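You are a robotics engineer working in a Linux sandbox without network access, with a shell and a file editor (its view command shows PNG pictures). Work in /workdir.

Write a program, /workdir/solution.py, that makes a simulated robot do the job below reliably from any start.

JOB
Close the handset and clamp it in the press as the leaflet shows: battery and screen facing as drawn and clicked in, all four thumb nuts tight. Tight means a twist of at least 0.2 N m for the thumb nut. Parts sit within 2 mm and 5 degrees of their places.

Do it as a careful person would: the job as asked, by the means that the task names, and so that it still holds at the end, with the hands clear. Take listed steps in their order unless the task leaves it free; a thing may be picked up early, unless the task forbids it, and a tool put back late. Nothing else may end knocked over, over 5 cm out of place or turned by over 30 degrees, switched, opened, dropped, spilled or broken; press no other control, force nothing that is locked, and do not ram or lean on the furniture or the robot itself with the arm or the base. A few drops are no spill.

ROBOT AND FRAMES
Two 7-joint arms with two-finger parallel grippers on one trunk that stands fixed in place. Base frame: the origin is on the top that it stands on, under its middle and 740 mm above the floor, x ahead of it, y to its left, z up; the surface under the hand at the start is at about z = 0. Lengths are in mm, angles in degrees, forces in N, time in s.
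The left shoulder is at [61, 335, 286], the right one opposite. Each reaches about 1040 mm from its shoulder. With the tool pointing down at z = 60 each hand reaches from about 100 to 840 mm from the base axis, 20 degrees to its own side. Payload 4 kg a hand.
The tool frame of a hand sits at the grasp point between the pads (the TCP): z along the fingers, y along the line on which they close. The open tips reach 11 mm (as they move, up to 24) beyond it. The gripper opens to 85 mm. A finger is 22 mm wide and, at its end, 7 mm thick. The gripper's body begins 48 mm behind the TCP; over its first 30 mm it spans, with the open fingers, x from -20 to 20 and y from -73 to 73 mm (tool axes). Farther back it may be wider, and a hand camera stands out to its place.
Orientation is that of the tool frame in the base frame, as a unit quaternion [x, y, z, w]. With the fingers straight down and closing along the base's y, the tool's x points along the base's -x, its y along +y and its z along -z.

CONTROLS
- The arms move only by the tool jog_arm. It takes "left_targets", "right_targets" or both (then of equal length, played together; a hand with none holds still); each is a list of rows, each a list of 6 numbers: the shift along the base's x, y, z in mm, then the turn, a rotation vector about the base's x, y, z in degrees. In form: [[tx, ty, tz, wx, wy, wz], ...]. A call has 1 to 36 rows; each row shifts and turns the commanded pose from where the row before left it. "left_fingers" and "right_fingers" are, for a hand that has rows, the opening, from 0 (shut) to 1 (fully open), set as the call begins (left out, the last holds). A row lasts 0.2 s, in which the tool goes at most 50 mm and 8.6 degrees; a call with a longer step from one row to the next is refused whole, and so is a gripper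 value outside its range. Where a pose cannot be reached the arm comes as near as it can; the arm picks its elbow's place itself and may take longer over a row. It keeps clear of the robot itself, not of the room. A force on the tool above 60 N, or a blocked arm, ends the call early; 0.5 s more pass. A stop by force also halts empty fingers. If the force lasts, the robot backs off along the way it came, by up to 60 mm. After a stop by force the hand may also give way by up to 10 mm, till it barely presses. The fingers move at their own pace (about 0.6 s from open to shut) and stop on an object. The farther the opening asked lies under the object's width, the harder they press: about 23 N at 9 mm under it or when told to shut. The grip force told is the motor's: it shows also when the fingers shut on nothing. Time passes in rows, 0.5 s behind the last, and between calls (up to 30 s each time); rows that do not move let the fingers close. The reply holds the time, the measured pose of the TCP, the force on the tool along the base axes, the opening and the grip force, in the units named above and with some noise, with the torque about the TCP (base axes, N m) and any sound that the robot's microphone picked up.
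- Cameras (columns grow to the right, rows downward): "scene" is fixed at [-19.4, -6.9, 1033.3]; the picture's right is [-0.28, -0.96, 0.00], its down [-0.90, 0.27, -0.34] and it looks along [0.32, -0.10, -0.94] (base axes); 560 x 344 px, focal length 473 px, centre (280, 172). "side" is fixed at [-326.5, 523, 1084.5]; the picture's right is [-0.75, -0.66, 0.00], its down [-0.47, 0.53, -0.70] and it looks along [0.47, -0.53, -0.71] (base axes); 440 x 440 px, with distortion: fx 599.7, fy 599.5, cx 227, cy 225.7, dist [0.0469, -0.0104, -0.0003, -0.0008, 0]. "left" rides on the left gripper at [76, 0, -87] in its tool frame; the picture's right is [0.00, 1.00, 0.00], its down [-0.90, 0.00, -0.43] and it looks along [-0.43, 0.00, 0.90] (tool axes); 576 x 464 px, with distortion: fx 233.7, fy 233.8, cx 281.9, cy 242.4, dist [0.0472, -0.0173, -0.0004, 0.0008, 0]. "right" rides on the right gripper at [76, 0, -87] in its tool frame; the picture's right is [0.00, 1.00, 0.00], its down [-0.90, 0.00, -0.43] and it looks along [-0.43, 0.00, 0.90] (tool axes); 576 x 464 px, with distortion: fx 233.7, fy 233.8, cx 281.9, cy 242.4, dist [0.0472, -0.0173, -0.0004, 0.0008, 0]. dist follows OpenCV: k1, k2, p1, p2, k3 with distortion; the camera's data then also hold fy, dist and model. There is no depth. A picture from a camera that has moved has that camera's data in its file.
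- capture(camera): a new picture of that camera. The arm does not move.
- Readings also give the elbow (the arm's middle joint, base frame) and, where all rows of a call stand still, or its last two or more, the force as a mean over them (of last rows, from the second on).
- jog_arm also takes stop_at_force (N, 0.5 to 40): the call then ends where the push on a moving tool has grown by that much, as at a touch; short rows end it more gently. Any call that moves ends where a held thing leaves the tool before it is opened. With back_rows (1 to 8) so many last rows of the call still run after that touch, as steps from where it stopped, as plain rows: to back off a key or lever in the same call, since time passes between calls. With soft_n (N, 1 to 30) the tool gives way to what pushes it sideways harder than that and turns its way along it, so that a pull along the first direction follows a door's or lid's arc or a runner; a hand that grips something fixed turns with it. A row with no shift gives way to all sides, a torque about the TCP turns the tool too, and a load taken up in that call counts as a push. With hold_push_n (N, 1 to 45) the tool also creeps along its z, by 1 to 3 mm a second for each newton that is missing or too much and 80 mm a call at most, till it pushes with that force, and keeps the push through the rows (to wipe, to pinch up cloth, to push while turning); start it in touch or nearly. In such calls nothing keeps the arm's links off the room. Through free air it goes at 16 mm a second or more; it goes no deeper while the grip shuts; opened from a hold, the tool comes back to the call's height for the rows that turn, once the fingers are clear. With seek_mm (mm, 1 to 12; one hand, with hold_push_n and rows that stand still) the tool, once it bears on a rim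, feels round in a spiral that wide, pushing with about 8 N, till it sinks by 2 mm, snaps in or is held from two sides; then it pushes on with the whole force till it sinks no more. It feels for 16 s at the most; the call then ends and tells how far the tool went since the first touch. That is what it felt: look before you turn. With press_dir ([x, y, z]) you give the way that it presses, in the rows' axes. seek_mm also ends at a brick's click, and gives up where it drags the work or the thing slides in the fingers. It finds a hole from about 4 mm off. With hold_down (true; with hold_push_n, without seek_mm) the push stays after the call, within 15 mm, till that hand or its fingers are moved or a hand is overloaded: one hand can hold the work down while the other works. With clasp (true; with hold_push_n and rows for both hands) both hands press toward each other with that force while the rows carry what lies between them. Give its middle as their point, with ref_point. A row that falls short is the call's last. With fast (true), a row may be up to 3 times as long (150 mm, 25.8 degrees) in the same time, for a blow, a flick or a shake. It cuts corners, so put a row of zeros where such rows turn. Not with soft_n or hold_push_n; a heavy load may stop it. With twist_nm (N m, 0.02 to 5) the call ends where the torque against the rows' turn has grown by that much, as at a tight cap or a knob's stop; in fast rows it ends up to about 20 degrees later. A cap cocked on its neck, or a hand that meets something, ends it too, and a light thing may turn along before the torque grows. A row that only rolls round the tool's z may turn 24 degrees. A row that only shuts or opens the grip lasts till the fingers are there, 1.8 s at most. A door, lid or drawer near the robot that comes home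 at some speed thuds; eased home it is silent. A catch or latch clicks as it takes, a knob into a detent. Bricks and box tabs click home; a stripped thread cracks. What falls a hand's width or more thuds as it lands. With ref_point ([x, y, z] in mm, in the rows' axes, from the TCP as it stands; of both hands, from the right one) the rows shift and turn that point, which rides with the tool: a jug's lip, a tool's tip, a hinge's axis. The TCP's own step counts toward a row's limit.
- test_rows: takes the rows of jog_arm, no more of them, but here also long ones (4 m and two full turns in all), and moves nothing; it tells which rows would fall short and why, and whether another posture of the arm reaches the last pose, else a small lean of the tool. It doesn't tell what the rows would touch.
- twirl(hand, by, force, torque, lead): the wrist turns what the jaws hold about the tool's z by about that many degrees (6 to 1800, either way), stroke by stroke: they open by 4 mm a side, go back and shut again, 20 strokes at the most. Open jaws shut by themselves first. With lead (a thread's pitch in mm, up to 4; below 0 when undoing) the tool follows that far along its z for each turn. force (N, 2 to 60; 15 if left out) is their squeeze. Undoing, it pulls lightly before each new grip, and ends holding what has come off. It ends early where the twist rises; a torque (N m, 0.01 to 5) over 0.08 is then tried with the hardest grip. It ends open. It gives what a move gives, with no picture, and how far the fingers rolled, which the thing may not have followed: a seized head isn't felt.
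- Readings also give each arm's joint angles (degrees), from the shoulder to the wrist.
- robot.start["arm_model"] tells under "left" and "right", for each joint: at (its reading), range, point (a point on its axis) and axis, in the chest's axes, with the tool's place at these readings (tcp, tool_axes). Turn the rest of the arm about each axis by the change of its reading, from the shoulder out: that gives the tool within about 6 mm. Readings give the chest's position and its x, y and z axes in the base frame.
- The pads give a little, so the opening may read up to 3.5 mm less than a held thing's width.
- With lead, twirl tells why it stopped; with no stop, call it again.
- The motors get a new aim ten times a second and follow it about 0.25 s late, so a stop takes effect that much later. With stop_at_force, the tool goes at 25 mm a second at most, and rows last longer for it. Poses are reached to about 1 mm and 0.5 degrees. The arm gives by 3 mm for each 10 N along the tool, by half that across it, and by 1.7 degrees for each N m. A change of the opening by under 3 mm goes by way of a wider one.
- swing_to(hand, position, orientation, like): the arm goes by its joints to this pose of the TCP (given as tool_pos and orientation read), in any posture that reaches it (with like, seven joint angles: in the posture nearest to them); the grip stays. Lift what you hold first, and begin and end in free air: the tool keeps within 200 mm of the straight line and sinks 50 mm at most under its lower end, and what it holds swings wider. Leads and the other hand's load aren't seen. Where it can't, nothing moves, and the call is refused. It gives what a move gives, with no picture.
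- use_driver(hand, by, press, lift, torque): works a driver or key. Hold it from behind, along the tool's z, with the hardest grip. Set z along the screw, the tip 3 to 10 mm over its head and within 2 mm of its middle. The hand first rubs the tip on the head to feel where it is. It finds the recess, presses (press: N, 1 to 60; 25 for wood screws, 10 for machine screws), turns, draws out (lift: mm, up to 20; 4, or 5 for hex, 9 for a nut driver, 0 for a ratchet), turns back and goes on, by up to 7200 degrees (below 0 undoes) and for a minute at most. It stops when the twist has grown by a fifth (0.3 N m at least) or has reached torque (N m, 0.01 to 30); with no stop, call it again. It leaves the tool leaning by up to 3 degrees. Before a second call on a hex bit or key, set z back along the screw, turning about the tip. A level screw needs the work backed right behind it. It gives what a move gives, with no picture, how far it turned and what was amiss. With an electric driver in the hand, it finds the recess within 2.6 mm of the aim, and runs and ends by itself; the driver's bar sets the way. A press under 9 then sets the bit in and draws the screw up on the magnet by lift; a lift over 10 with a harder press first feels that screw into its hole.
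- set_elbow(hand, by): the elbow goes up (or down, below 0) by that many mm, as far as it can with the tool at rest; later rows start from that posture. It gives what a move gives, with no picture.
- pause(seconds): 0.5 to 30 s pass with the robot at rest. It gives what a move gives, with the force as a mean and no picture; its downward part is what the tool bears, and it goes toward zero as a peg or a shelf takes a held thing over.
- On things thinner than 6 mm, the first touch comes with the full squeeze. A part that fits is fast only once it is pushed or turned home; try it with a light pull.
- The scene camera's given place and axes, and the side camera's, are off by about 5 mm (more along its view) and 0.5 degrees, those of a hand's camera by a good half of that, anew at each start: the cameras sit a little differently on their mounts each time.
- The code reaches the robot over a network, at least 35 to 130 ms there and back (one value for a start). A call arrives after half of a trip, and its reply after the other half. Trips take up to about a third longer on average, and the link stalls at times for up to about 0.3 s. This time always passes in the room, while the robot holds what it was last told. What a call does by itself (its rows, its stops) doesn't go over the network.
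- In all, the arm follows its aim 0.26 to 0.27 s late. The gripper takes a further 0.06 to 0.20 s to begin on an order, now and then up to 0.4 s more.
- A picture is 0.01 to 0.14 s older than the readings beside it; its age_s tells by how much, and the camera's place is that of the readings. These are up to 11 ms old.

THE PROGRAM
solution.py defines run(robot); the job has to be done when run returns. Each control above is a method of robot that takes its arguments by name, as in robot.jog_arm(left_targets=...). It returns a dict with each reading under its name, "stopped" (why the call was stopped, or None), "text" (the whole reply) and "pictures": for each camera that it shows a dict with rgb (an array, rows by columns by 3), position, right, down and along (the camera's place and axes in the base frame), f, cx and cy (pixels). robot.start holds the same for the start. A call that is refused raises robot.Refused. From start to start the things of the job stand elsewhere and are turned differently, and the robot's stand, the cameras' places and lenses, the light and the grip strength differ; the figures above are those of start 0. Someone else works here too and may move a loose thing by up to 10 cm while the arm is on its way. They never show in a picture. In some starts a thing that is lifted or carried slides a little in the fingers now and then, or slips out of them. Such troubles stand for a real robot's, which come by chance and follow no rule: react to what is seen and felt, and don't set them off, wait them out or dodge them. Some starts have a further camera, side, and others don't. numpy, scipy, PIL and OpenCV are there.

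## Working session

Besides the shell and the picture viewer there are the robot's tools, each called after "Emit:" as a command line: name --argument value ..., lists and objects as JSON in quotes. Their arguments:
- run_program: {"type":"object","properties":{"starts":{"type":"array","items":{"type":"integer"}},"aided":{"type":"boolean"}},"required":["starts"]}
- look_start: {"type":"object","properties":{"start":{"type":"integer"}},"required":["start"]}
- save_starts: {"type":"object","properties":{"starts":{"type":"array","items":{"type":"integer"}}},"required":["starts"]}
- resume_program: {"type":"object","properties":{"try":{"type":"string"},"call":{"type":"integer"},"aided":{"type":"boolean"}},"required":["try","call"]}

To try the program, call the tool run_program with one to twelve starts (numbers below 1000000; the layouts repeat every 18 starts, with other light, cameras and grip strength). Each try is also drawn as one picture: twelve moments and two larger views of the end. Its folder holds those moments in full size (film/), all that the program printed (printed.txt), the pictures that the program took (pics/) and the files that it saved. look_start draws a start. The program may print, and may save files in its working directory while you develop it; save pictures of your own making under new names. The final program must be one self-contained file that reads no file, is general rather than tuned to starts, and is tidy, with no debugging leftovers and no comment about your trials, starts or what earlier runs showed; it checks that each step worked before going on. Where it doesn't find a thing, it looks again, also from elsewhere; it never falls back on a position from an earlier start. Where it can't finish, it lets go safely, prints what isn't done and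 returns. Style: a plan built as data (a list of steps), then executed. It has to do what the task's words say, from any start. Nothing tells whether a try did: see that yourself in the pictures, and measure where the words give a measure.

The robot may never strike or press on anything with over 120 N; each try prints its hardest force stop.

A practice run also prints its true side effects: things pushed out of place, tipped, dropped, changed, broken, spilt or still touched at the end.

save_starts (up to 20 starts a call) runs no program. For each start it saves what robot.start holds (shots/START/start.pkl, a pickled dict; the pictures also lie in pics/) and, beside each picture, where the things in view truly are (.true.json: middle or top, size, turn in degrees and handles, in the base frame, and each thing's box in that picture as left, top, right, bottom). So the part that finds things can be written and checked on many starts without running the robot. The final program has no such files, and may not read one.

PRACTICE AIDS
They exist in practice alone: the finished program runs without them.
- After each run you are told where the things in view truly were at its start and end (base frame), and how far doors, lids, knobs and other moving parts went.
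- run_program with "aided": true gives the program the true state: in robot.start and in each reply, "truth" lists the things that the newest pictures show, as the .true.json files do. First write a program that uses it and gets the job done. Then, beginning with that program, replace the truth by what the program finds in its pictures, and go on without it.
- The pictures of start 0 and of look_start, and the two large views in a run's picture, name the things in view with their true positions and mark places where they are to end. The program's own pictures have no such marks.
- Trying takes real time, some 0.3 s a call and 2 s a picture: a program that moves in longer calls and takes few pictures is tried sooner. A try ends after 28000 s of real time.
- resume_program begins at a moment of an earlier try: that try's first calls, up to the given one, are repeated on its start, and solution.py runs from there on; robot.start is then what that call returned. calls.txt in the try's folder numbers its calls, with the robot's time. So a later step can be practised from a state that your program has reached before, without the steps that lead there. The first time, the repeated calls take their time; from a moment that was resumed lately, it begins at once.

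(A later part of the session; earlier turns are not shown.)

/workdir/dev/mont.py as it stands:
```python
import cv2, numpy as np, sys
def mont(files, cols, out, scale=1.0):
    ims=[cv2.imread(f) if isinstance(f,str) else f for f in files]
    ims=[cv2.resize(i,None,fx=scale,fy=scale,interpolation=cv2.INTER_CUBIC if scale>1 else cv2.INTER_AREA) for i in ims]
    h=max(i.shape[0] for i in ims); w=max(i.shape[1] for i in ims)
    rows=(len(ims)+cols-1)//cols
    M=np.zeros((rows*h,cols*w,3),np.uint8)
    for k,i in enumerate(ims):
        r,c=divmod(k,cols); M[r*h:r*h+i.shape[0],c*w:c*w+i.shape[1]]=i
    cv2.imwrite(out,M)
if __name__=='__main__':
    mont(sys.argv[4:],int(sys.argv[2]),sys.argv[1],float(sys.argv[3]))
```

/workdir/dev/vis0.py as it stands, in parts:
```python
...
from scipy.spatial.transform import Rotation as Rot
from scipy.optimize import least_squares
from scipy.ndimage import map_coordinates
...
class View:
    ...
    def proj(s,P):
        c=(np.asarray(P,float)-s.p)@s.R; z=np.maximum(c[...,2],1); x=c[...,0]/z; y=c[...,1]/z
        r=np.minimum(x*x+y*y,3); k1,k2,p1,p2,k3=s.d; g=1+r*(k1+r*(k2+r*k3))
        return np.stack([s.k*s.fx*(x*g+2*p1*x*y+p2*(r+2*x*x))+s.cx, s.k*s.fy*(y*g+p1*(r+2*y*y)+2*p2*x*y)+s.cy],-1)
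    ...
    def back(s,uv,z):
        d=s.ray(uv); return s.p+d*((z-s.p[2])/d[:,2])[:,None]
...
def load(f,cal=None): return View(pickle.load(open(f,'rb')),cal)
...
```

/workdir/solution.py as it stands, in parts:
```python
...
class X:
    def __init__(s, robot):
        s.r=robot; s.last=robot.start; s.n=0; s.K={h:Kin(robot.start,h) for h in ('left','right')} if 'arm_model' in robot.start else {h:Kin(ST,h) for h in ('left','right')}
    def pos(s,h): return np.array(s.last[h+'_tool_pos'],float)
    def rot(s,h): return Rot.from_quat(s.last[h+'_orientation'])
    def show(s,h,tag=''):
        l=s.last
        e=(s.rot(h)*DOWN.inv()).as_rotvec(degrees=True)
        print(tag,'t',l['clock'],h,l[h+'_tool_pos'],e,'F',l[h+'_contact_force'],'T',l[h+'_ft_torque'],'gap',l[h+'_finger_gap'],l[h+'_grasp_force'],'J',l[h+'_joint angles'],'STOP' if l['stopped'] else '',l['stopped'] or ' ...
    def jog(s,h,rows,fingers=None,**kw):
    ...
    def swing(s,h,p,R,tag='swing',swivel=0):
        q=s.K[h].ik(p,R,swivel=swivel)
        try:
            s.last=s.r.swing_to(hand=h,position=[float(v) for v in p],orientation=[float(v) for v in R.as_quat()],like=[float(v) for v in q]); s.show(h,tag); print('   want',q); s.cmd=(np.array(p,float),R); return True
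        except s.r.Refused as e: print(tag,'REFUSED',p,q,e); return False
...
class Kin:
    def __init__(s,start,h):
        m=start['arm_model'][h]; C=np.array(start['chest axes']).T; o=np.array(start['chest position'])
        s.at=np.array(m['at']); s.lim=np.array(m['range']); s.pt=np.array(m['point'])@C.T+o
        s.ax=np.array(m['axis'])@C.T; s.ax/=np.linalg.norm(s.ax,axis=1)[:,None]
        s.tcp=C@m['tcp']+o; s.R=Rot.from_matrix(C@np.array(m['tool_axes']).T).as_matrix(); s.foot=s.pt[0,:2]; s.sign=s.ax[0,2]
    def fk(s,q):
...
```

View /workdir/dev/a.png

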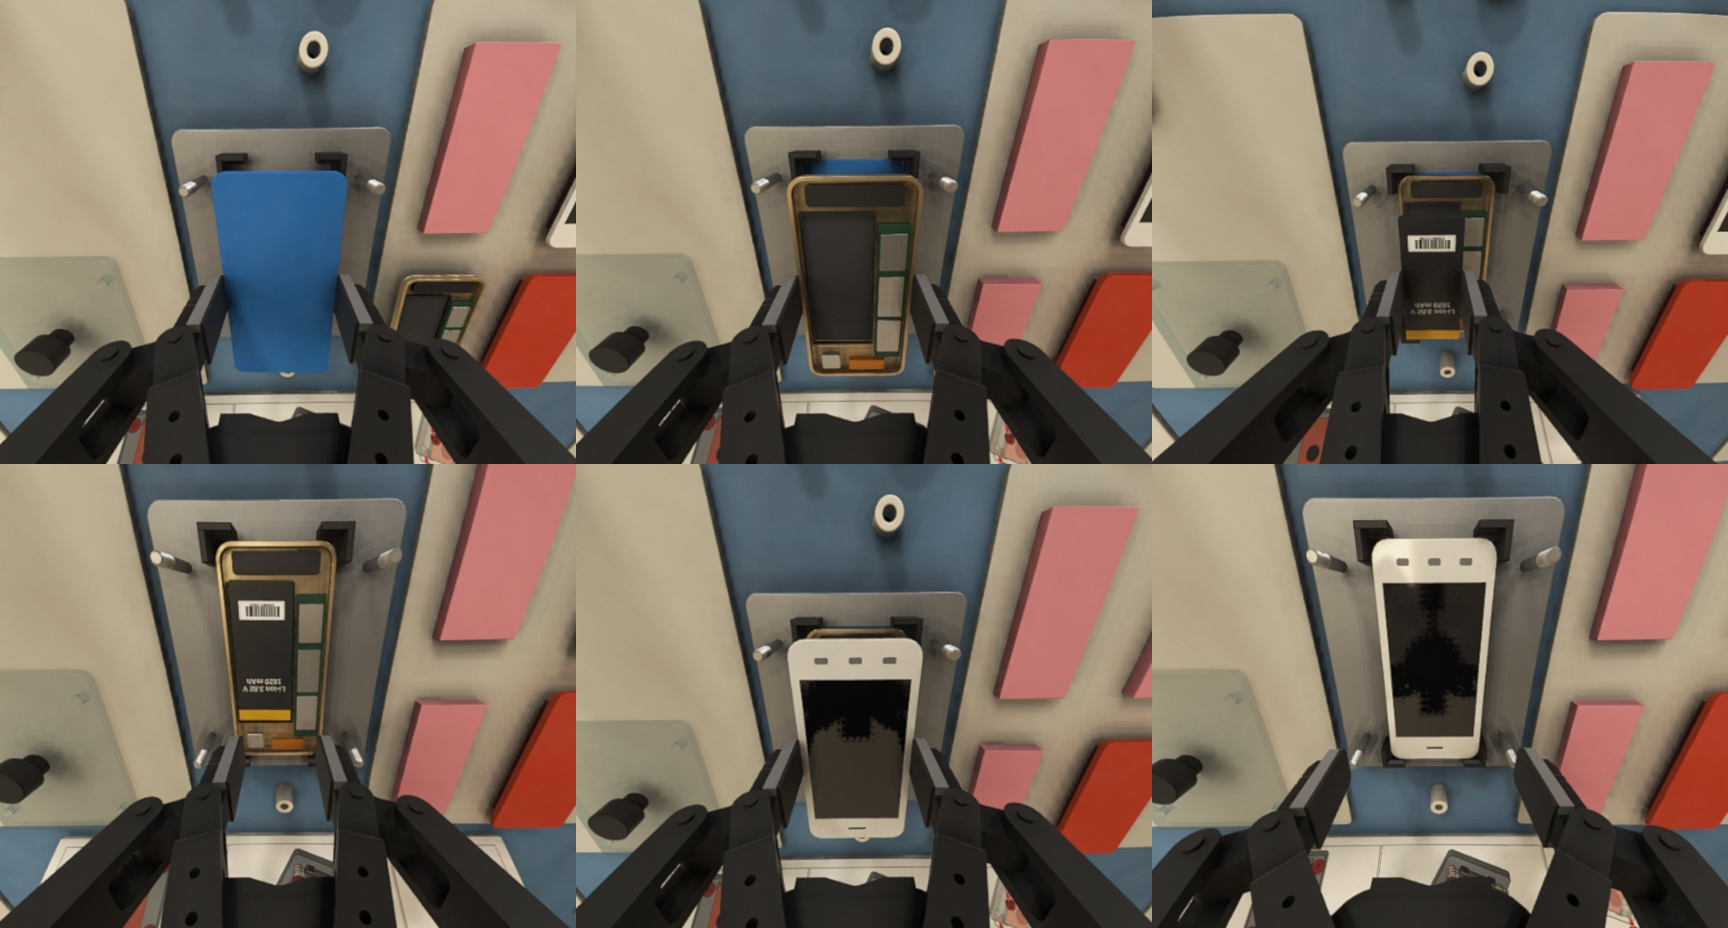

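```bash
cd /workdir; cat > dev/a_core.py <<'E'
"""Close the handset and clamp it in the screen press, in the leaflet's order.

The right hand does the work and finds everything with its own camera. Lengths are in mm
and angles in degrees. A pose is a 4x4 matrix; a part's pose lies in its middle, with x
along its length and z along its height.
"""
import itertools
from dataclasses import dataclass, field

import cv2
import numpy as np
from scipy.optimize import least_squares


class Setback(Exception):
    """A step did not go as meant. It may be tried again after a fresh look."""


# ---------------------------------------------------------------- geometry

UP = np.array([0.0, 0.0, 1.0])


def frame(shift=(0, 0, 0), turn=(0, 0, 0)):
    """The pose with this position and this rotation vector."""
    pose = np.eye(4)
    pose[:3, :3] = cv2.Rodrigues(np.radians(np.array(turn, float)))[0]
    pose[:3, 3] = shift
    return pose


def spin(angle):
    return frame(turn=(0, 0, angle))


FLIP = frame(turn=(180, 0, 0))


def pointing(point, heading, lean=0):
    """The tool pointing down, its camera toward the heading; a lean lowers the camera."""
    return frame(point) @ spin(heading) @ frame(turn=(0, lean, 0)) @ FLIP


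def raised(pose, height):
    return frame((0, 0, height)) @ pose


def backed(pose, distance):
    """The tool drawn back along its fingers."""
    return pose @ frame((0, 0, -distance))


def moved(pose, step):
    """The pose shifted, and turned about its own origin, along the outer axes."""
    result = frame(pose[:3, 3] + step[:3], step[3:])
    result[:3, :3] = result[:3, :3] @ pose[:3, :3]
    return result


def step_to(start, goal):
    """The shift and the turn that lead from one pose to another."""
    turn = cv2.Rodrigues(goal[:3, :3] @ start[:3, :3].T)[0].ravel()
    return np.r_[goal[:3, 3] - start[:3, 3], np.degrees(turn)]


def apply(pose, points):
    return np.asarray(points, float) @ pose[:3, :3].T + pose[:3, 3]


def inverse(pose):
    return np.linalg.inv(pose)


def norm(vectors):
    return np.linalg.norm(vectors, axis=-1)


def wrap(angle):
    return (angle + 180) % 360 - 180


def azimuth(vector):
    return np.degrees(np.arctan2(vector[1], vector[0]))


def slope(pose):
    """The angle between the pose's z axis and the vertical, up or down."""
    return np.degrees(np.arccos(min(1.0, abs(pose[2, 2]))))


def tipping(axis):
    """The shortest turn that takes the vertical into this axis."""
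    side = np.cross(UP, axis)
    return side / max(norm(side), 1e-9) * np.degrees(np.arctan2(norm(side), axis[2]))


def lattice(*axes):
    return np.stack(np.meshgrid(*axes, indexing="ij"), -1).reshape(-1, len(axes))


@dataclass
class Solid:
    """An upright prism with rounded corners, to be kept clear of."""
    pose: np.ndarray
    size: tuple
    corner: float = 0

    def distance(self, points):
        beyond = abs(apply(inverse(self.pose), points)) - np.array(self.size) / 2
        flat = beyond[..., :2] + self.corner
        side = norm(np.maximum(flat, 0)) + np.minimum(flat.max(-1), 0) - self.corner
        both = np.stack([side, beyond[..., 2]], -1)
        return norm(np.maximum(both, 0)) + np.minimum(both.max(-1), 0)


def column(point, diameter, height):
    return Solid(frame((point[0], point[1], height / 2)), (diameter, diameter, height), diameter / 2)


# ---------------------------------------------------------------- the robot

TRUNK = [column((0, 0), 96, 60), column((0, 0), 36, 2000), Solid(frame((0, 0, 96)), (142, 54, 20))]
WRIST = 310             # from the tool point back to the wrist's bend
HAND_BALLS = np.array(  # x, y, z, radius: camera, its bracket, the box opposite, the wrist
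    [(76, 0, -87, 21), (52, 0, -106, 16), (-45, 0, -82, 24), (-45, 0, -103, 24),
     (58, 22, -187, 36), (58, -22, -187, 36), (0, 0, -105, 38)]
    + [(0, 0, z, 46) for z in range(-140, -341, -25)], float)


def tip_depth(gap):
    """How far the fingertips reach beyond the tool point."""
    return float(np.interp(gap, [0, 20, 33, 45, 59, 70, 85], [24, 24.2, 23.3, 21.7, 19.2, 16.4, 11.1]))


def finger_blocks(gap, count=2):
    """The fingers' links as clouds of points in the tool frame."""
    half, tip = gap / 2, tip_depth(gap)
    sections = np.array([  # z, half width, inner and outer y
        (tip, 11, half, half + 7), (tip - 12, 11, half, half + 8), (tip - 36, 12, half, half + 15),
        (tip - 43, 20, half - 1, half + 22), (tip - 53, 20, half - 3, half + 32),
        (-88, 20, 0, 48 + 0.6 * half)])
    along, across, out = lattice(*[np.linspace(0, 1, count)] * 3).T
    blocks = []
    for side, (first, last) in itertools.product((1, -1), zip(sections, sections[1:])):
        z, width, inner, outer = (first + along[:, None] * (last - first)).T
        blocks.append(np.c_[(2 * across - 1) * width, side * (inner + out * (outer - inner)), z])
    return blocks


def hand_balls(gap, load=()):
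    """The hand, with the points of what it holds, as balls in the tool frame."""
    points = np.concatenate(finger_blocks(gap, 3) + [np.reshape(load, (-1, 3))])
    return np.r_[np.c_[points, np.zeros(len(points))], HAND_BALLS]


def clearance(poses, balls, solids):
    """The least distance between the hand at these poses and the solids."""
    points = np.array([apply(pose, balls[:, :3]) for pose in poses])
    low, high = points.min((0, 1)) - 70, points.max((0, 1)) + 70
    least = 25.0
    for solid in solids:
        if norm(np.clip(solid.pose[:3, 3], low, high) - solid.pose[:3, 3]) < norm(solid.size) / 2:
            least = min(least, (solid.distance(points) - balls[:, 3]).min())
    return least


class Chain:
    """The kinematics of one arm, in its posture with the elbow up."""

    def __init__(self, start, side):
        model = start["arm_model"][side]
        chest = frame(start["chest position"])
        chest[:3, :3] = np.transpose(start["chest axes"])
        self.home, self.limits = np.array(model["at"]), np.array(model["range"])
        self.points, self.axes = apply(chest, model["point"]), np.array(model["axis"]) @ chest[:3, :3].T
        self.tool = frame(model["tcp"])
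        self.tool[:3, :3] = np.transpose(model["tool_axes"])
        self.tool = chest @ self.tool
        self.shoulder = np.r_[self.points[0, :2], self.points[1, 2]]

    def forward(self, joints):
        """The tool's pose, and how it moves with each joint."""
        pose, points, axes = np.eye(4), [], []
        for point, axis, angle in zip(self.points, self.axes, joints - self.home):
            points.append(apply(pose, point))
            axes.append(pose[:3, :3] @ axis)
            pose = pose @ frame(point, axis * angle) @ frame(-point)
        pose = pose @ self.tool
        return pose, np.c_[np.radians(np.cross(axes, pose[:3, 3] - points)), axes].T

    def wrist(self, pose):
        """From the shoulder to the wrist."""
        return backed(pose, WRIST)[:3, 3] - self.shoulder

    def solve(self, pose):
        """The joint angles for this pose, or None if they would come close to a limit."""
        side, bearing = self.axes[0, 2], azimuth(self.wrist(pose))
        joints = np.array([side * bearing, 20, 0, 115, 0, 45, side * wrap(azimuth(pose[:3, 0]) - bearing)])
        free, weights = [0, 1, 3, 4, 5, 6], np.array([1, 1, 1, 5, 5, 5])
        for _ in range(25):
            reached, rates = self.forward(joints)
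            error = weights * step_to(reached, pose)
            if abs(error).max() < 0.3:
                margin = np.minimum(wrap(joints) - self.limits[:, 0], self.limits[:, 1] - wrap(joints))
                return wrap(joints) if (margin > [10, 5, 0, 1.5, 10, 5, 20]).all() else None
            rates = weights[:, None] * rates[:, free]
            change = np.linalg.solve(rates.T @ rates + 0.03 * np.eye(6), rates.T @ error)
            joints[free] += change * min(1, 25 / abs(change).max())
        return None

    def path(self, start, goal, level):
        """Poses from start to goal, crossing at this height or above, clear of the shoulder."""
        ends = []
        for pose in (start, goal):
            tilt = tipping(-pose[:3, 2])
            heading = azimuth((frame(turn=-tilt) @ pose)[:3, 0])
            ends.append(np.r_[pose[:2, 3], max(pose[2, 3], level), tilt,
                              wrap(heading - azimuth(self.wrist(pose)))])
        sweep = azimuth(self.wrist(goal)) - azimuth(self.wrist(start))
        change = ends[1] - ends[0]
        count = max(norm(change[:3]) / 38, np.hypot(norm(change[3:6]), change[6] + sweep) / 8)
        nearest = min(275, norm(self.wrist(start)), norm(self.wrist(goal)))
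        poses = []
        for state in np.linspace(*ends, int(count) + 2):
            pose = frame(state[:3], state[3:6])
            wrist = self.wrist(pose @ FLIP)
            needed = np.sqrt(max(nearest ** 2 - wrist[2] ** 2, 0))
            pose[:2, 3] += wrist[:2] * max(needed / norm(wrist[:2]) - 1, 0)
            poses.append(pose @ spin(state[6] + azimuth(wrist)) @ FLIP)
        return poses + [goal]


def subdivided(start, poses, stride=40, twist=8.4):
    """The way through the poses, cut into steps no longer than a row's."""
    result = []
    for pose in poses:
        step = step_to(start, pose)
        count = int(np.ceil(max(norm(step[:3]) / stride, norm(step[3:]) / twist) - 0.01))
        result += [moved(start, step * (k + 1) / count) for k in range(count)]
        start = result[-1] if result else start
    return result


class Arm:
    """One arm. Every move is reckoned from the measured pose."""

    def __init__(self, robot, side):
        self.robot, self.side, self.reply = robot, side, robot.start
        self.chain = Chain(robot.start, side)
        self.snaps = 0

    def call(self, control, **arguments):
        try:
            self.reply = getattr(self.robot, control)(**arguments)
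        except self.robot.Refused as refusal:
            raise Setback(f"{control} was refused: {refusal}") from refusal
        self.snaps += "snap" in self.reply["text"].partition("heard:")[2].split("\n")[0]
        return self.reply["stopped"]

    def read(self, name):
        return np.array(self.reply[f"{self.side}_{name}"], float)

    @property
    def pose(self):
        pose = frame(self.read("tool_pos"))
        pose[:3, :3] = Rotation.from_quat(self.read("orientation")).as_matrix()
        return pose

    @property
    def gap(self):
        return float(self.read("finger_gap"))

    def jog(self, rows, gap=None, **options):
        """Run the rows. Returns why they were stopped, if they were."""
        if gap is not None:
            options[f"{self.side}_fingers"] = float(np.clip(gap / 85, 0, 1))
        rows = np.reshape(rows, (-1, 6)).round(3).tolist() or [[0.0] * 6]
        for first in range(0, len(rows), 36):
            if self.call("jog_arm", **{f"{self.side}_targets": rows[first:first + 36]}, **options):
                break
        return self.reply["stopped"]

    def follow(self, poses, gap=None, stride=40, **options):
        poses = [self.pose] + subdivided(self.pose, poses, stride)
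        return self.jog([step_to(*pair) for pair in zip(poses, poses[1:])], gap, **options)

    def move(self, *poses, gap=None, stride=40):
        """Go through free air."""
        stopped = self.follow(poses, gap, stride)
        miss = norm(step_to(self.pose, poses[-1])[:3])
        if stopped or miss > 8:
            raise Setback(f"a move ended {miss:.0f} mm short: {stopped or 'out of reach'}")

    def settle(self, pose, within=0.45):
        """Take out what friction leaves of a move's error."""
        for _ in range(3):
            error = step_to(self.pose, pose)
            if norm(error[:2]) > within or norm(error[3:]) > 0.4:
                self.jog([error])

    def touch(self, pose, force, stride=5):
        """Go slowly toward the pose until something pushes back. Returns the way left."""
        start = self.pose
        way = step_to(start, pose)[:3]
        self.follow([pose], stride=stride, stop_at_force=force)
        return step_to(self.pose, pose)[:3] @ way / norm(way)

    def fingers(self, gap):
        self.jog([], gap)

    def swing(self, pose):
        """Go to the pose by the joints, ending with the elbow up."""
        quaternion = Rotation.from_matrix(pose[:3, :3]).as_quat()
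        joints = self.chain.solve(pose)
        if joints is None or self.call("swing_to", hand=self.side, position=pose[:3, 3].tolist(),
                                       orientation=quaternion.tolist(), like=joints.tolist()):
            raise Setback("the arm could not swing to its place")

    def travel(self, goal, solids, gap=None, load=()):
        """Go to the goal by the lowest way that is clear of the solids."""
        start, balls = self.pose, hand_balls(max(self.gap, gap or 0), load)
        wanted = min(10, clearance([start, goal], balls, solids) - 1)
        best = (-np.inf, None)
        for level in (0, 85, 110, 150, 210, 280):
            path = self.chain.path(start, goal, level)
            best = max(best, (clearance(subdivided(start, path, 15), balls, solids), path), key=lambda b: b[0])
            if best[0] >= wanted:
                break
        if best[0] < min(wanted, 2):
            raise Setback("there is no clear way for the hand")
        self.move(*best[1], gap=gap)
E
sed -i 's/^from scipy.optimize import least_squares/from scipy.optimize import least_squares\nfrom scipy.spatial.transform import Rotation/' dev/a_core.py
cat > dev/dbg.py <<'E'


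# ---- debugging hooks (development only)
import pickle, time, traceback
np.set_printoptions(precision=1, suppress=True, linewidth=220)
class Spy:
    def __init__(s, robot, quiet=False):
        s.r = robot; s.start = robot.start; s.Refused = robot.Refused; s.last = robot.start; s.n = 0; s.k = 0; s.quiet = quiet; s.t0 = time.time(); s.tag = ''
        pickle.dump({k: v for k, v in robot.start.items()}, open('start.pkl', 'wb'))
    def __getattr__(s, name):
        def f(**kw):
            r = getattr(s.r, name)(**kw); s.n += 1
            if name == 'capture':
                p = dict(r['pictures'][kw['camera']]); p['jpg'] = cv2.imencode('.png', np.array(p.pop('rgb'))[:, :, ::-1])[1]
                p['read'] = {k: v for k, v in s.last.items() if k.startswith(('right', 'clock'))}; p['truth'] = r.get('truth'); p['tag'] = s.tag
                pickle.dump(p, open('v%03d.pkl' % s.k, 'wb')); print('  #%d capture v%03d %s' % (s.n, s.k, s.tag)); s.k += 1
            elif 'clock' in r:
                s.last = r; h = 'left' if 'left_targets' in kw or kw.get('hand') == 'left' else 'right'
                P = np.eye(4); P[:3, :3] = Rotation.from_quat(r[h + '_orientation']).as_matrix(); t = tipping(-P[:3, 2])
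                extra = [x[:110] for x in r['text'].split('\n') if not x.startswith(('left', 'right', 'clock', 'chest'))]
                opts = {k: (len(v) if k.endswith('targets') else round(v * 85) if k.endswith('fingers') else v) for k, v in kw.items() if k not in ('hand', 'position', 'orientation', 'like')}
                if not s.quiet: print('  #%d %s %s t%.0f/%.0f %s h%.1f tilt%.1f gap%.1f F%s Tz%.2f J%s %s' % (s.n, name[:5], ' '.join('%s=%s' % (k.replace('right_', '')[:4], v) for k, v in opts.items()), r['clock'], time.time() - s.t0, r[h + '_tool_pos'], azimuth((frame(turn=-t) @ P)[:3, 0]), norm(t), r[h + '_finger_gap'], np.round(r[h + '_contact_force']).astype(int), r[h + '_ft_torque'][2], np.round(r[h + '_joint angles']).astype(int), ' | '.join(extra)))
            else: print('  #%d %s %s' % (s.n, name, r['text'][:200]))
            return r
        return f
E
cat > dev/e_survey.py <<'E'
def run(robot):
    robot = Spy(robot); arm = Arm(robot, 'right'); left = Arm(robot, 'left')
    truth = {t['name']: t for t in robot.start['truth']}
    a = left.pose; goal = pointing((300, 560, 330), azimuth(a[:3, 0]) + azimuth(left.chain.wrist(pointing((300, 560, 330), 0))) - azimuth(left.chain.wrist(a)))
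    left.move(goal)
    solids = TRUNK + [column(arm.chain.shoulder, 94, 340)]
    def look(tag): robot.tag = tag; robot.capture(camera='right')
    views = [((340, -480, 250), 0, 0), ((200, -560, 250), -30, 15), ((200, -110, 250), 20, 15), ((340, -130, 250), 0, 0), ((340, 150, 250), 0, 0)]
    arm.swing(pointing(*views[0]))
    for v in views:
        arm.travel(pointing(*v), solids); look('survey')
    px, py = truth['press base']['centre'][:2]
    for h, z, off in [(0, 190, 30), (90, 95, 30), (-70, 95, 30), (0, 95, 30)]:
        p = pointing((px, py, z), h) @ frame((off - 76, 0, 0))
        arm.travel(p, solids); look('cal')
E
cat > dev/mk.sh <<'E'
#!/bin/bash
# mk.sh parts... -> solution.py
cd /workdir/dev; for f in "$@"; do cat $f.py; echo; echo; done > ../solution.py; python -m py_compile ../solution.py
E
chmod +x dev/mk.sh; dev/mk.sh a_core dbg e_survey
cat > dev/t1.py <<'E'
import sys,pickle,time; sys.path.insert(0,'/workdir')
from solution import *
st=pickle.load(open('shots/2/start.pkl','rb')); c=Chain(st,'right')
t=time.time()
for v in [((340, -480, 250), 0, 0), ((200, -560, 250), -30, 15), ((200, -110, 250), 20, 15), ((340, -130, 250), 0, 0), ((340, 150, 250), 0, 0),((243,-203,71),35,0),((243,-203,75),35,0),((243,-203,71),35,2),((293,-357,71),0,0),((293,-357,46),0,0)]:
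    print(v,c.solve(pointing(*v)), norm(c.wrist(pointing(*v))))
print(time.time()-t)
for s in (7,16,1):
    for h in (0,90,-70):
        px,py={7:(345,-405),16:(345,-405),1:(295,-155)}[s]; print(s,h,c.solve(pointing((px,py,95),h)@frame((-46,0,0))))
E
python dev/t1.py; grep -c "press base" shots/*/pics/*.true.json | grep -v ':1' | wc -l; for s in $(seq 0 17); do cat shots/$s/pics/*.true.json | grep -c "press base"; done | tr '\n' ' '
```

```text
((340, -480, 250), 0, 0) [-28.5   5.3   0.  112.2   0.   62.5  28.5] 419.6176683601395
((200, -560, 250), -30, 15) [-52.5   9.1   0.  109.8   5.9  75.   20.3] 431.7605957957207
((200, -110, 250), 20, 15) [ 48.7   7.3   0.  112.   -7.4  74.  -25.8] 420.66526701732863
((340, -130, 250), 0, 0) [ 35.3   8.7   0.  108.3   0.   63.1 -35.3] 439.79789403770457
((340, 150, 250), 0, 0) [ 59.6  36.1   0.   66.1  -0.   77.8 -59.6] 619.4326013377081
((243, -203, 71), 35, 0) None 242.02458470163725
((243, -203, 75), 35, 0) None 243.6257367356741
((243, -203, 71), 35, 2) [ 34.4  19.9   0.  143.4   0.1  18.7   0.6] 251.93586719939765
((293, -357, 71), 0, 0) [ -7.1  19.9   0.  143.2   0.   16.8   7. ] 253.04484108552774
((293, -357, 46), 0, 0) None 244.73800603911113
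0.010681867599487305
7 0 [-17.9  16.3   0.  138.9   0.   24.8  17.8]
7 90 [-23.3  21.4   0.  128.8   0.   29.7 113.3]
7 -70 [ -7.1  18.1   0.  135.4   0.   26.5 -62.9]
16 0 [-17.9  16.3   0.  138.9   0.   24.8  17.8]
16 90 [-23.3  21.4   0.  128.8   0.   29.7 113.3]
16 -70 [ -7.1  18.1   0.  135.4   0.   26.5 -62.9]
1 0 [ 42.4  16.9   0.  137.7   0.   25.3 -42.5]
1 90 [ 28.4  17.8   0.  135.9   0.   26.2  61.6]
1 -70 [  44.6   21.4    0.   129.     0.    29.7 -114.6]
0
1 1 1 1 1 1 1 1 1 1 1 1 1 1 1 1 1 1 
```

Emit:
run_program --starts '[0,1,7]' --aided true

```text
start 0: the program ran to its end; ended at 40 s after 20 calls; force stops 0; side effects: none; picture: runs/011_start0/film.png
truly, at the start (base frame, mm): press base middle [345.0, -105.0, 25.0], turned -90.0 degrees; blue silicone pad middle [278.0, 20.0, 16.0], turned -87.0 degrees; red silicone pad middle [420.0, 118.0, 17.0], turned -87.0 degrees; open handset middle [425.0, 28.0, 17.0], turned -87.0 degrees; press plate middle [403.0, -300.0, 22.0], turned -99.0 degrees; stop sleeve middle [262.0, -195.0, 15.0], turned -117.0 degrees; stop sleeve middle [194.0, -283.0, 7.0], turned 82.0 degrees; stop sleeve middle [286.0, -304.0, 15.0], turned 47.0 degrees; stop sleeve middle [447.0, -417.0, 10.0], turned -161.0 degrees; long battery middle [342.0, 188.0, 16.0], turned -87.0 degrees; new screen middle [273.0, 110.0, 16.0], turned -87.0 degrees; thumb nut middle [225.0, -401.0, 13.0], turned 144.0 degrees; thumb nut middle [106.0, -137.0, 8.0], turned -44.0 degrees; thumb nut middle [169.0, -84.0, 8.0], turned 9.0 degrees; thumb nut middle [147.0, -311.0, 8.0], turned 63.0 degrees; leaflet middle [614.0, -105.0, 133.0], turned -90.0 degrees
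truly, at the end (base frame, mm): press base middle [345.0, -105.0, 25.0], turned -90.0 degrees; blue silicone pad middle [278.0, 20.0, 16.0], turned -87.0 degrees; red silicone pad middle [420.0, 118.0, 17.0], turned -87.0 degrees; open handset middle [425.0, 28.0, 17.0], turned -87.0 degrees; press plate middle [403.0, -300.0, 22.0], turned -99.0 degrees; stop sleeve middle [262.0, -195.0, 15.0], turned -117.0 degrees; stop sleeve middle [194.0, -283.0, 7.0], turned 82.0 degrees; stop sleeve middle [286.0, -304.0, 15.0], turned 47.0 degrees; stop sleeve middle [447.0, -417.0, 10.0], turned -161.0 degrees; long battery middle [342.0, 188.0, 16.0], turned -87.0 degrees; new screen middle [273.0, 110.0, 16.0], turned -87.0 degrees; thumb nut middle [225.0, -401.0, 13.0], turned 144.0 degrees; thumb nut middle [106.0, -137.0, 8.0], turned -44.0 degrees; thumb nut middle [169.0, -84.0, 8.0], turned 9.0 degrees; thumb nut middle [147.0, -311.0, 8.0], turned 63.0 degrees; parts board middle [353.0, -295.0, 3.0], turned -90.0 degrees
  #1 jog_a left=14 t4/2 [300.5, 559.3, 329.5] h-108.1 tilt0.2 gap85.1 F[-1  0  1] Tz0.03 J[-40   3   4  99   0  78 152] 
  #2 swing  t14/6 [340.1, -479.8, 249.8] h-0.1 tilt0.2 gap85.3 F[0 0 0] Tz0.02 J[-22   5   6 112  -1  63  29] 
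  #3 jog_a targ=1 t14/7 [339.1, -480.7, 249.5] h-0.2 tilt0.2 gap85.3 F[ 0 -1  0] Tz0.02 J[-23   5   7 112  -1  63  29] 
  #4 capture v000 survey
  #5 jog_a targ=5 t16/9 [198.8, -560.7, 252.3] h-29.7 tilt14.7 gap85.3 F[0 0 0] Tz0.02 J[-40   8  14 110   4  75  23] 
  #6 capture v001 survey
  #7 jog_a targ=12 t20/12 [201.2, -110.3, 248.5] h20.0 tilt15.1 gap85.3 F[0 0 0] Tz-0.01 J[ 14  11 -39 111  -2  73 -33] 
  #8 capture v002 survey
  #9 jog_a targ=4 t22/14 [341.4, -127.2, 250.5] h-0.1 tilt0.3 gap85.3 F[1 0 0] Tz-0.03 J[ 10  11 -30 107   6  64 -43] 
  #10 capture v003 survey
  #11 jog_a targ=8 t26/16 [340.0, 148.7, 250.2] h0.5 tilt0.4 gap85.3 F[0 0 0] Tz0.02 J[ 45  39 -29  65  18  80 -71] 
  #12 capture v004 survey
  #13 jog_a targ=7 t28/18 [299.2, -105.2, 188.2] h-0.3 tilt0.4 gap85.3 F[ 0 -1 -1] Tz0.02 J[ 16  14 -33 117  10  51 -54] 
  #14 capture v005 cal
  #15 jog_a targ=12 t32/21 [343.5, -151.2, 95.8] h89.8 tilt0.2 gap85.3 F[ 0  0 -1] Tz0.01 J[ -2  32 -47 123  38  40  19] 
  #16 capture v006 cal
  #17 jog_a targ=20 t37/24 [329.7, -60.1, 95.7] h-69.8 tilt0.1 gap85.3 F[0 1 0] Tz-0.02 J[  43   28   -2  116    1   36 -116] 
  #18 capture v007 cal
  #19 jog_a targ=9 t40/26 [299.4, -105.5, 94.3] h0.1 tilt0.3 gap85.3 F[-1  0  0] Tz-0.03 J[ 26  25 -22 125  18  33 -61] 
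  #20 capture v008 cal

start 1: the program ran to its end; ended at 38 s after 20 calls; force stops 0; side effects: none; picture: runs/011_start1/film.png
truly, at the start (base frame, mm): press base middle [295.0, -155.0, 25.0], turned -90.0 degrees; blue silicone pad middle [140.0, -22.0, 16.0], turned -89.0 degrees; red silicone pad middle [285.0, 70.0, 17.0], turned -89.0 degrees; open handset middle [287.0, -20.0, 17.0], turned -89.0 degrees; press plate middle [357.0, -336.0, 22.0], turned -109.0 degrees; stop sleeve middle [129.0, -162.0, 10.0], turned 15.0 degrees; stop sleeve middle [221.0, -403.0, 15.0], turned 93.0 degrees; stop sleeve middle [3.0, -433.0, 10.0], turned -37.0 degrees; stop sleeve middle [80.0, -445.0, 10.0], turned -30.0 degrees; long battery middle [210.0, 144.0, 16.0], turned -89.0 degrees; new screen middle [138.0, 68.0, 16.0], turned -89.0 degrees; thumb nut middle [196.0, -306.0, 13.0], turned 46.0 degrees; thumb nut middle [119.0, -200.0, 8.0], turned 176.0 degrees; thumb nut middle [417.0, -179.0, 8.0], turned -142.0 degrees; thumb nut middle [364.0, -465.0, 8.0], turned 108.0 degrees; leaflet middle [564.0, -155.0, 133.0], turned -90.0 degrees
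truly, at the end (base frame, mm): press base middle [295.0, -155.0, 25.0], turned -90.0 degrees; blue silicone pad middle [140.0, -22.0, 16.0], turned -89.0 degrees; red silicone pad middle [285.0, 70.0, 17.0], turned -89.0 degrees; open handset middle [287.0, -20.0, 17.0], turned -89.0 degrees; press plate middle [357.0, -336.0, 22.0], turned -109.0 degrees; stop sleeve middle [129.0, -162.0, 10.0], turned 15.0 degrees; stop sleeve middle [221.0, -403.0, 15.0], turned 93.0 degrees; stop sleeve middle [3.0, -433.0, 10.0], turned -37.0 degrees; stop sleeve middle [80.0, -445.0, 10.0], turned -30.0 degrees; long battery middle [210.0, 144.0, 16.0], turned -89.0 degrees; new screen middle [138.0, 68.0, 16.0], turned -89.0 degrees; thumb nut middle [196.0, -306.0, 13.0], turned 46.0 degrees; thumb nut middle [119.0, -200.0, 8.0], turned 176.0 degrees; thumb nut middle [417.0, -179.0, 8.0], turned -142.0 degrees; thumb nut middle [364.0, -465.0, 8.0], turned 108.0 degrees; parts board middle [303.0, -345.0, 3.0], turned -90.0 degrees
  #1 jog_a left=15 t4/2 [299.6, 561.2, 328.0] h-89.6 tilt0.1 gap85.6 F[0 1 0] Tz0.01 J[ -2   3  46 100  -2  78 138] 
  #2 swing  t14/7 [340.0, -479.7, 250.3] h-0.1 tilt0.3 gap85.1 F[0 0 0] Tz-0.04 J[-22   5   7 112  -1  63  29] 
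  #3 jog_a targ=1 t15/7 [339.9, -479.8, 250.0] h-0.1 tilt0.2 gap85.1 F[0 1 0] Tz0.01 J[-22   5   7 112   0  62  29] 
  #4 capture v000 survey
  #5 jog_a targ=5 t17/10 [199.7, -561.2, 248.0] h-29.8 tilt14.8 gap85.1 F[-1  0  0] Tz0.00 J[-41   9  14 110   4  74  23] 
  #6 capture v001 survey
  #7 jog_a targ=12 t20/13 [200.8, -109.7, 251.2] h20.1 tilt15.1 gap85.1 F[0 0 1] Tz0.02 J[ 14  11 -40 111  -2  74 -34] 
  #8 capture v002 survey
  #9 jog_a targ=4 t22/15 [340.3, -131.5, 252.3] h-0.2 tilt0.5 gap85.1 F[1 0 1] Tz-0.05 J[  9  11 -30 107   6  64 -41] 
  #10 capture v003 survey
  #11 jog_a targ=8 t24/16 [340.8, 149.4, 246.1] h0.3 tilt0.4 gap85.1 F[-1  0  0] Tz0.00 J[ 46  40 -29  65  19  80 -72] 
  #12 capture v004 survey
  #13 jog_a targ=9 t28/19 [247.3, -151.5, 191.0] h-0.1 tilt0.3 gap85.1 F[0 0 0] Tz0.02 J[ 12   4 -32 127   3  49 -47] 
  #14 capture v005 cal
  #15 jog_a targ=12 t31/22 [295.9, -200.7, 97.4] h90.2 tilt0.3 gap85.1 F[0 0 0] Tz-0.06 J[ -4  23 -41 135  30  31  29] 
  #16 capture v006 cal
  #17 jog_a targ=21 t36/24 [278.9, -113.1, 94.5] h-70.5 tilt0.5 gap85.1 F[-1  0  0] Tz-0.02 J[  48   21    5  130   -4   29 -111] 
  #18 capture v007 cal
  #19 jog_a targ=9 t38/27 [248.7, -154.3, 96.1] h0.2 tilt0.2 gap85.1 F[ 0  0 -1] Tz-0.04 J[ 31  18 -14 137  10  26 -54] 
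  #20 capture v008 cal

start 7: the program ran to its end; ended at 38 s after 20 calls; force stops 0; side effects: none; picture: runs/011_start7/film.png
truly, at the start (base frame, mm): press base middle [345.0, -405.0, 25.0], turned -90.0 degrees; blue silicone pad middle [266.0, -274.0, 16.0], turned -89.0 degrees; red silicone pad middle [412.0, -183.0, 17.0], turned -89.0 degrees; open handset middle [413.0, -273.0, 17.0], turned -89.0 degrees; press plate middle [423.0, -590.0, 22.0], turned -90.0 degrees; stop sleeve middle [465.0, -383.0, 10.0], turned 91.0 degrees; stop sleeve middle [149.0, -615.0, 10.0], turned 27.0 degrees; stop sleeve middle [179.0, -344.0, 10.0], turned -5.0 degrees; stop sleeve middle [392.0, -683.0, 15.0], turned 116.0 degrees; long battery middle [337.0, -109.0, 16.0], turned -89.0 degrees; new screen middle [265.0, -184.0, 16.0], turned -89.0 degrees; thumb nut middle [86.0, -688.0, 8.0], turned -174.0 degrees; thumb nut middle [222.0, -673.0, 13.0], turned 114.0 degrees; thumb nut middle [293.0, -560.0, 13.0], turned 94.0 degrees; thumb nut middle [177.0, -459.0, 8.0], turned 25.0 degrees; red scrap tray middle [365.0, 20.0, 15.0], turned -90.0 degrees
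truly, at the end (base frame, mm): press base middle [345.0, -405.0, 25.0], turned -90.0 degrees; blue silicone pad middle [266.0, -274.0, 16.0], turned -89.0 degrees; red silicone pad middle [412.0, -183.0, 17.0], turned -89.0 degrees; open handset middle [413.0, -273.0, 17.0], turned -89.0 degrees; press plate middle [423.0, -590.0, 22.0], turned -90.0 degrees; stop sleeve middle [465.0, -383.0, 10.0], turned 91.0 degrees; stop sleeve middle [149.0, -615.0, 10.0], turned 27.0 degrees; stop sleeve middle [179.0, -344.0, 10.0], turned -5.0 degrees; stop sleeve middle [392.0, -683.0, 15.0], turned 116.0 degrees; long battery middle [337.0, -109.0, 16.0], turned -89.0 degrees; new screen middle [265.0, -184.0, 16.0], turned -89.0 degrees; thumb nut middle [86.0, -688.0, 8.0], turned -174.0 degrees; thumb nut middle [222.0, -673.0, 13.0], turned 114.0 degrees; thumb nut middle [293.0, -560.0, 13.0], turned 94.0 degrees; thumb nut middle [177.0, -459.0, 8.0], turned 25.0 degrees; parts board middle [353.0, -595.0, 3.0], turned -90.0 degrees
  #1 jog_a left=15 t4/2 [299.2, 561.6, 330.2] h-89.4 tilt0.2 gap85.4 F[-1  1  0] Tz-0.05 J[ -1   3  46 100  -2  78 137] 
  #2 swing  t10/5 [340.0, -480.1, 250.1] h0.1 tilt0.1 gap85.3 F[1 0 1] Tz0.02 J[-30   5  -2 112   0  63  28] 
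  #3 jog_a targ=1 t11/5 [339.9, -480.2, 250.0] h0.1 tilt0.2 gap85.3 F[-1  1  0] Tz0.00 J[-30   5  -2 112   0  63  28] 
  #4 capture v000 survey
  #5 jog_a targ=5 t13/8 [199.7, -560.5, 251.2] h-30.4 tilt14.8 gap85.3 F[0 1 0] Tz0.02 J[-42   9  12 110   4  75  22] 
  #6 capture v001 survey
  #7 jog_a targ=12 t16/11 [199.9, -109.1, 248.9] h20.1 tilt15.0 gap85.3 F[0 0 1] Tz-0.03 J[ 13  11 -42 111  -1  73 -34] 
  #8 capture v002 survey
  #9 jog_a targ=4 t18/13 [340.6, -130.3, 248.7] h0.2 tilt0.2 gap85.3 F[ 0  0 -1] Tz0.00 J[  8  11 -32 108   6  63 -42] 
  #10 capture v003 survey
  #11 jog_a targ=8 t21/15 [338.7, 148.7, 251.1] h0.1 tilt0.1 gap85.3 F[0 1 1] Tz0.00 J[ 45  39 -30  66  19  80 -72] 
  #12 capture v004 survey
  #13 jog_a targ=15 t25/18 [300.2, -404.0, 190.4] h-0.3 tilt0.3 gap85.3 F[-1  0  0] Tz-0.01 J[-29   2 -13 129   1  49  16] 
  #14 capture v005 cal
  #15 jog_a targ=12 t29/21 [344.4, -451.0, 94.2] h90.0 tilt0.5 gap85.3 F[0 0 1] Tz0.01 J[-43  24 -25 128  19  32  93] 
  #16 capture v006 cal
  #17 jog_a targ=21 t35/24 [329.7, -363.6, 93.8] h-70.0 tilt0.1 gap85.3 F[-1  0  0] Tz0.01 J[  9  19  20 136 -14  27 -48] 
  #18 capture v007 cal
  #19 jog_a targ=9 t38/26 [299.4, -404.4, 95.3] h0.3 tilt0.2 gap85.3 F[ 0 -1  1] Tz0.01 J[-17  16   1 139   0  25  18] 
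  #20 capture v008 cal
```

```bash
cd /workdir; ls runs
```

```text
004_start2
005_start2
006_start2
007_start2
008_start2
009_start2
010_start2
011_start0
011_start1
011_start7
```

```bash
cd /workdir; stat -c '%y %n' runs/011_*/{start.pkl,v008.pkl,printed.txt}; cat > dev/data.py <<'E'
import sys,pickle,glob,json; sys.path.insert(0,'/workdir/dev')
import numpy as np, cv2
from mont import mont
def pic(f):
    p=pickle.load(open(f,'rb'))
    if 'jpg' in p: p['rgb']=cv2.imdecode(p['jpg'],1)[:,:,::-1].copy()
    return p
def show(files,cols=3,out='/workdir/dev/a.png',scale=1.0):
    ims=[]
    for f in files:
        p=pic(f); im=p['rgb'][:,:,::-1].copy(); cv2.putText(im,f.split('runs/')[-1]+' '+p.get('tag',''),(5,455),0,0.55,(0,255,255),1); ims.append(im)
    mont(ims,cols,out,scale)
if __name__=='__main__':
    run=glob.glob('/workdir/runs/'+sys.argv[1])[0]
    show([f'{run}/v{int(k):03d}.pkl' for k in sys.argv[2:]])
E
python dev/data.py 011_start1 0 1 2 3 4 5 6 7 8
```

```text
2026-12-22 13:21:42.649423499 +0000 runs/011_start0/start.pkl
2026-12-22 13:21:43.053423516 +0000 runs/011_start1/start.pkl
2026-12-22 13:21:42.753423503 +0000 runs/011_start7/start.pkl
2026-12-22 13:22:09.489424631 +0000 runs/011_start0/v008.pkl
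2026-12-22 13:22:12.053627903 +0000 runs/011_start1/v008.pkl
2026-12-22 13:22:09.566171394 +0000 runs/011_start7/v008.pkl
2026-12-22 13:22:09.489424631 +0000 runs/011_start0/printed.txt
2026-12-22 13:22:12.053627903 +0000 runs/011_start1/printed.txt
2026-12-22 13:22:09.566171394 +0000 runs/011_start7/printed.txt
```

View /workdir/dev/a.png

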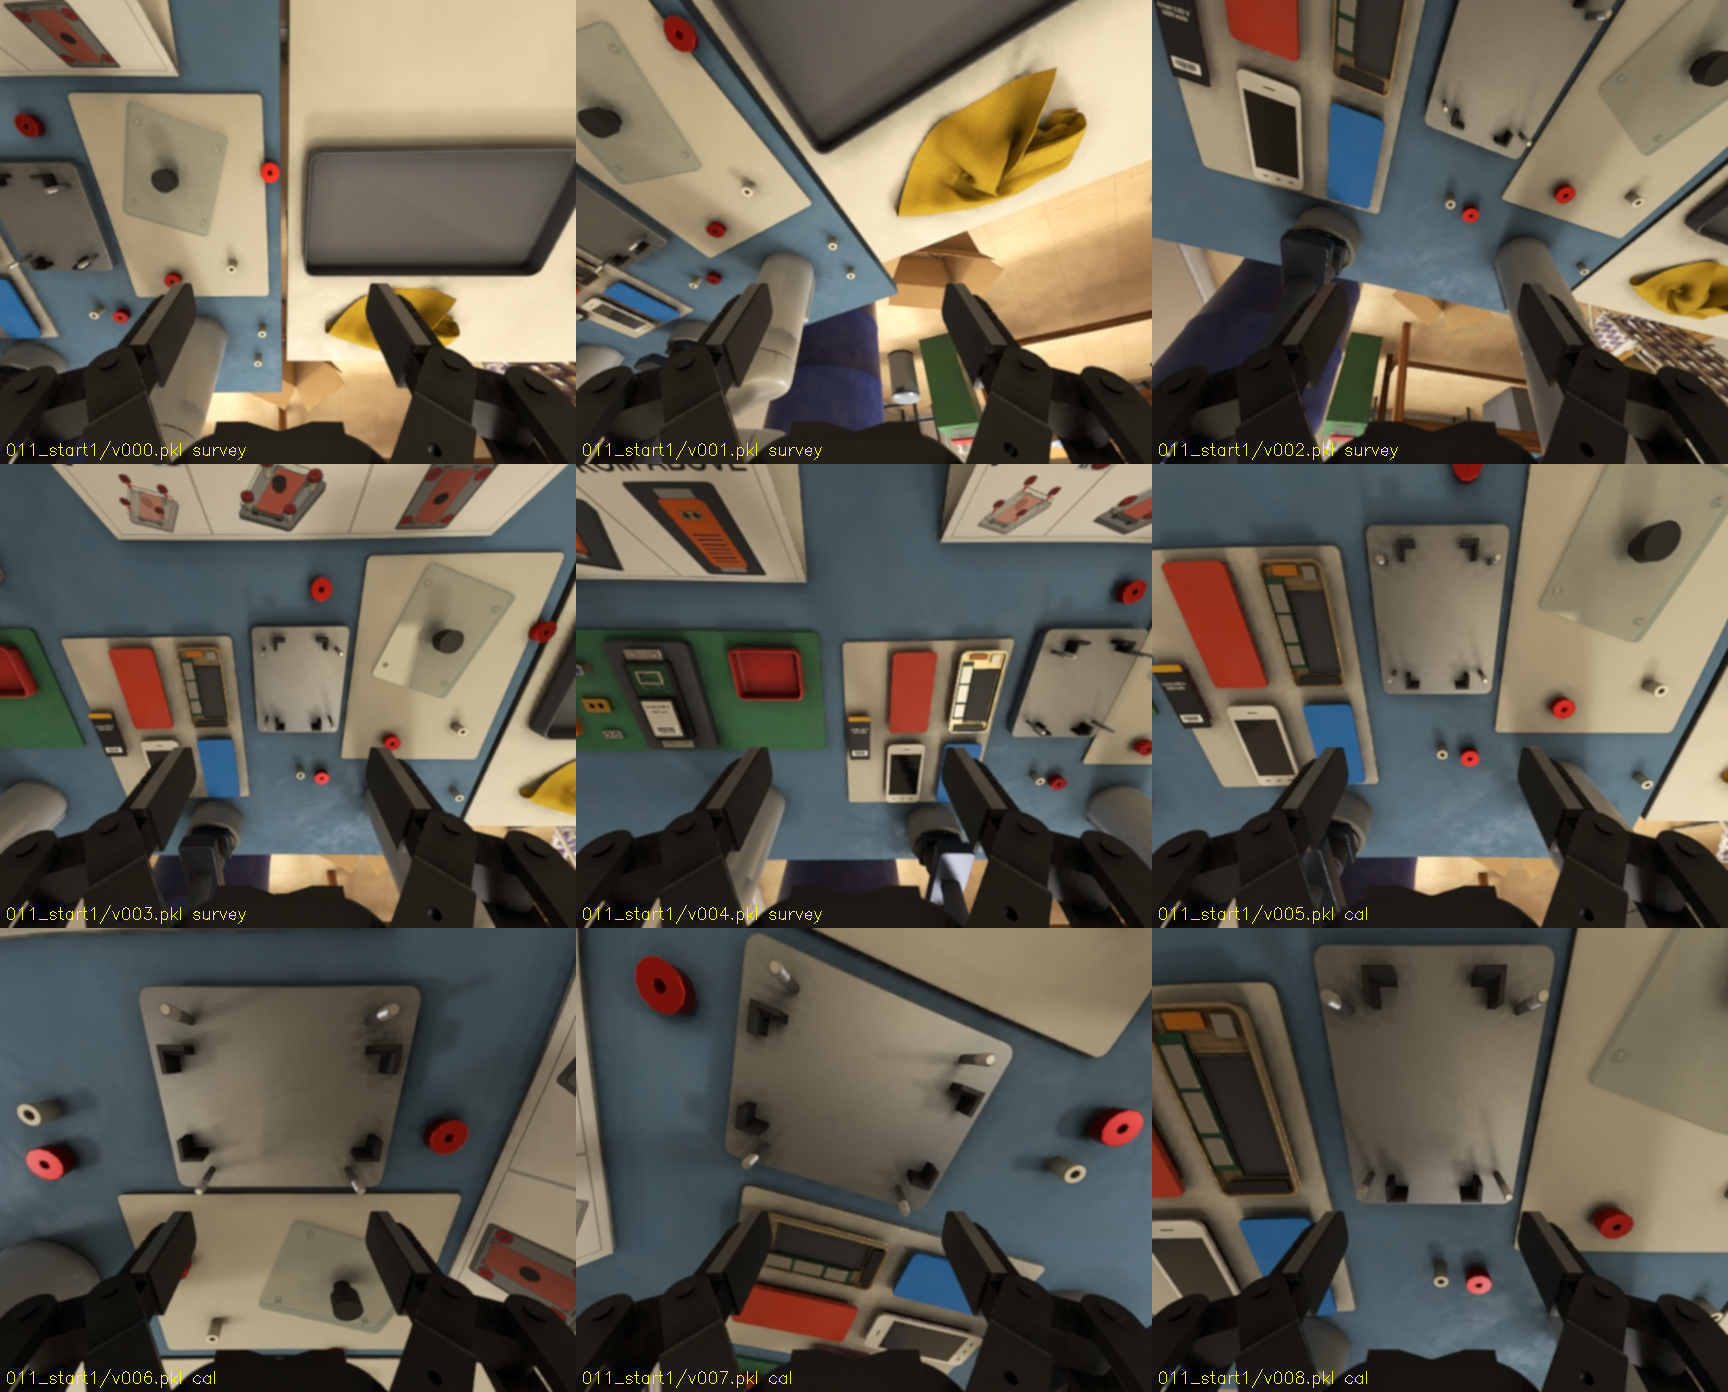

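```bash
cd /workdir; python - <<'E'
import sys; sys.path.insert(0,'dev')
from data import *
from vis0 import View
ims=[]
for f,c in [('011_start0/v000',(194,-283,7)),('011_start0/v002',(194,-283,7)),('011_start0/v006',(194,-283,7)),('011_start1/v000',(364,-465,8))]:
    v=View(pic('runs/'+f+'.pkl')); u=v.proj(np.array(c,float)).astype(int); u=np.clip(u,40,[530,420]); ims.append(cv2.resize(v.rgb[u[1]-40:u[1]+40,u[0]-40:u[0]+40,::-1],None,fx=5,fy=5,interpolation=cv2.INTER_CUBIC))
ims+= [cv2.imread('runs/006_start2/'+n+'.png')[:400,88:488] for n in('knob_side','nut_side','nut_b')]+[cv2.resize(cv2.imread('runs/008_start2/plate_placed.png')[:320,128:448],(400,400))]
mont(ims,4,'dev/a.png')
E
```

```text
(no output)
```

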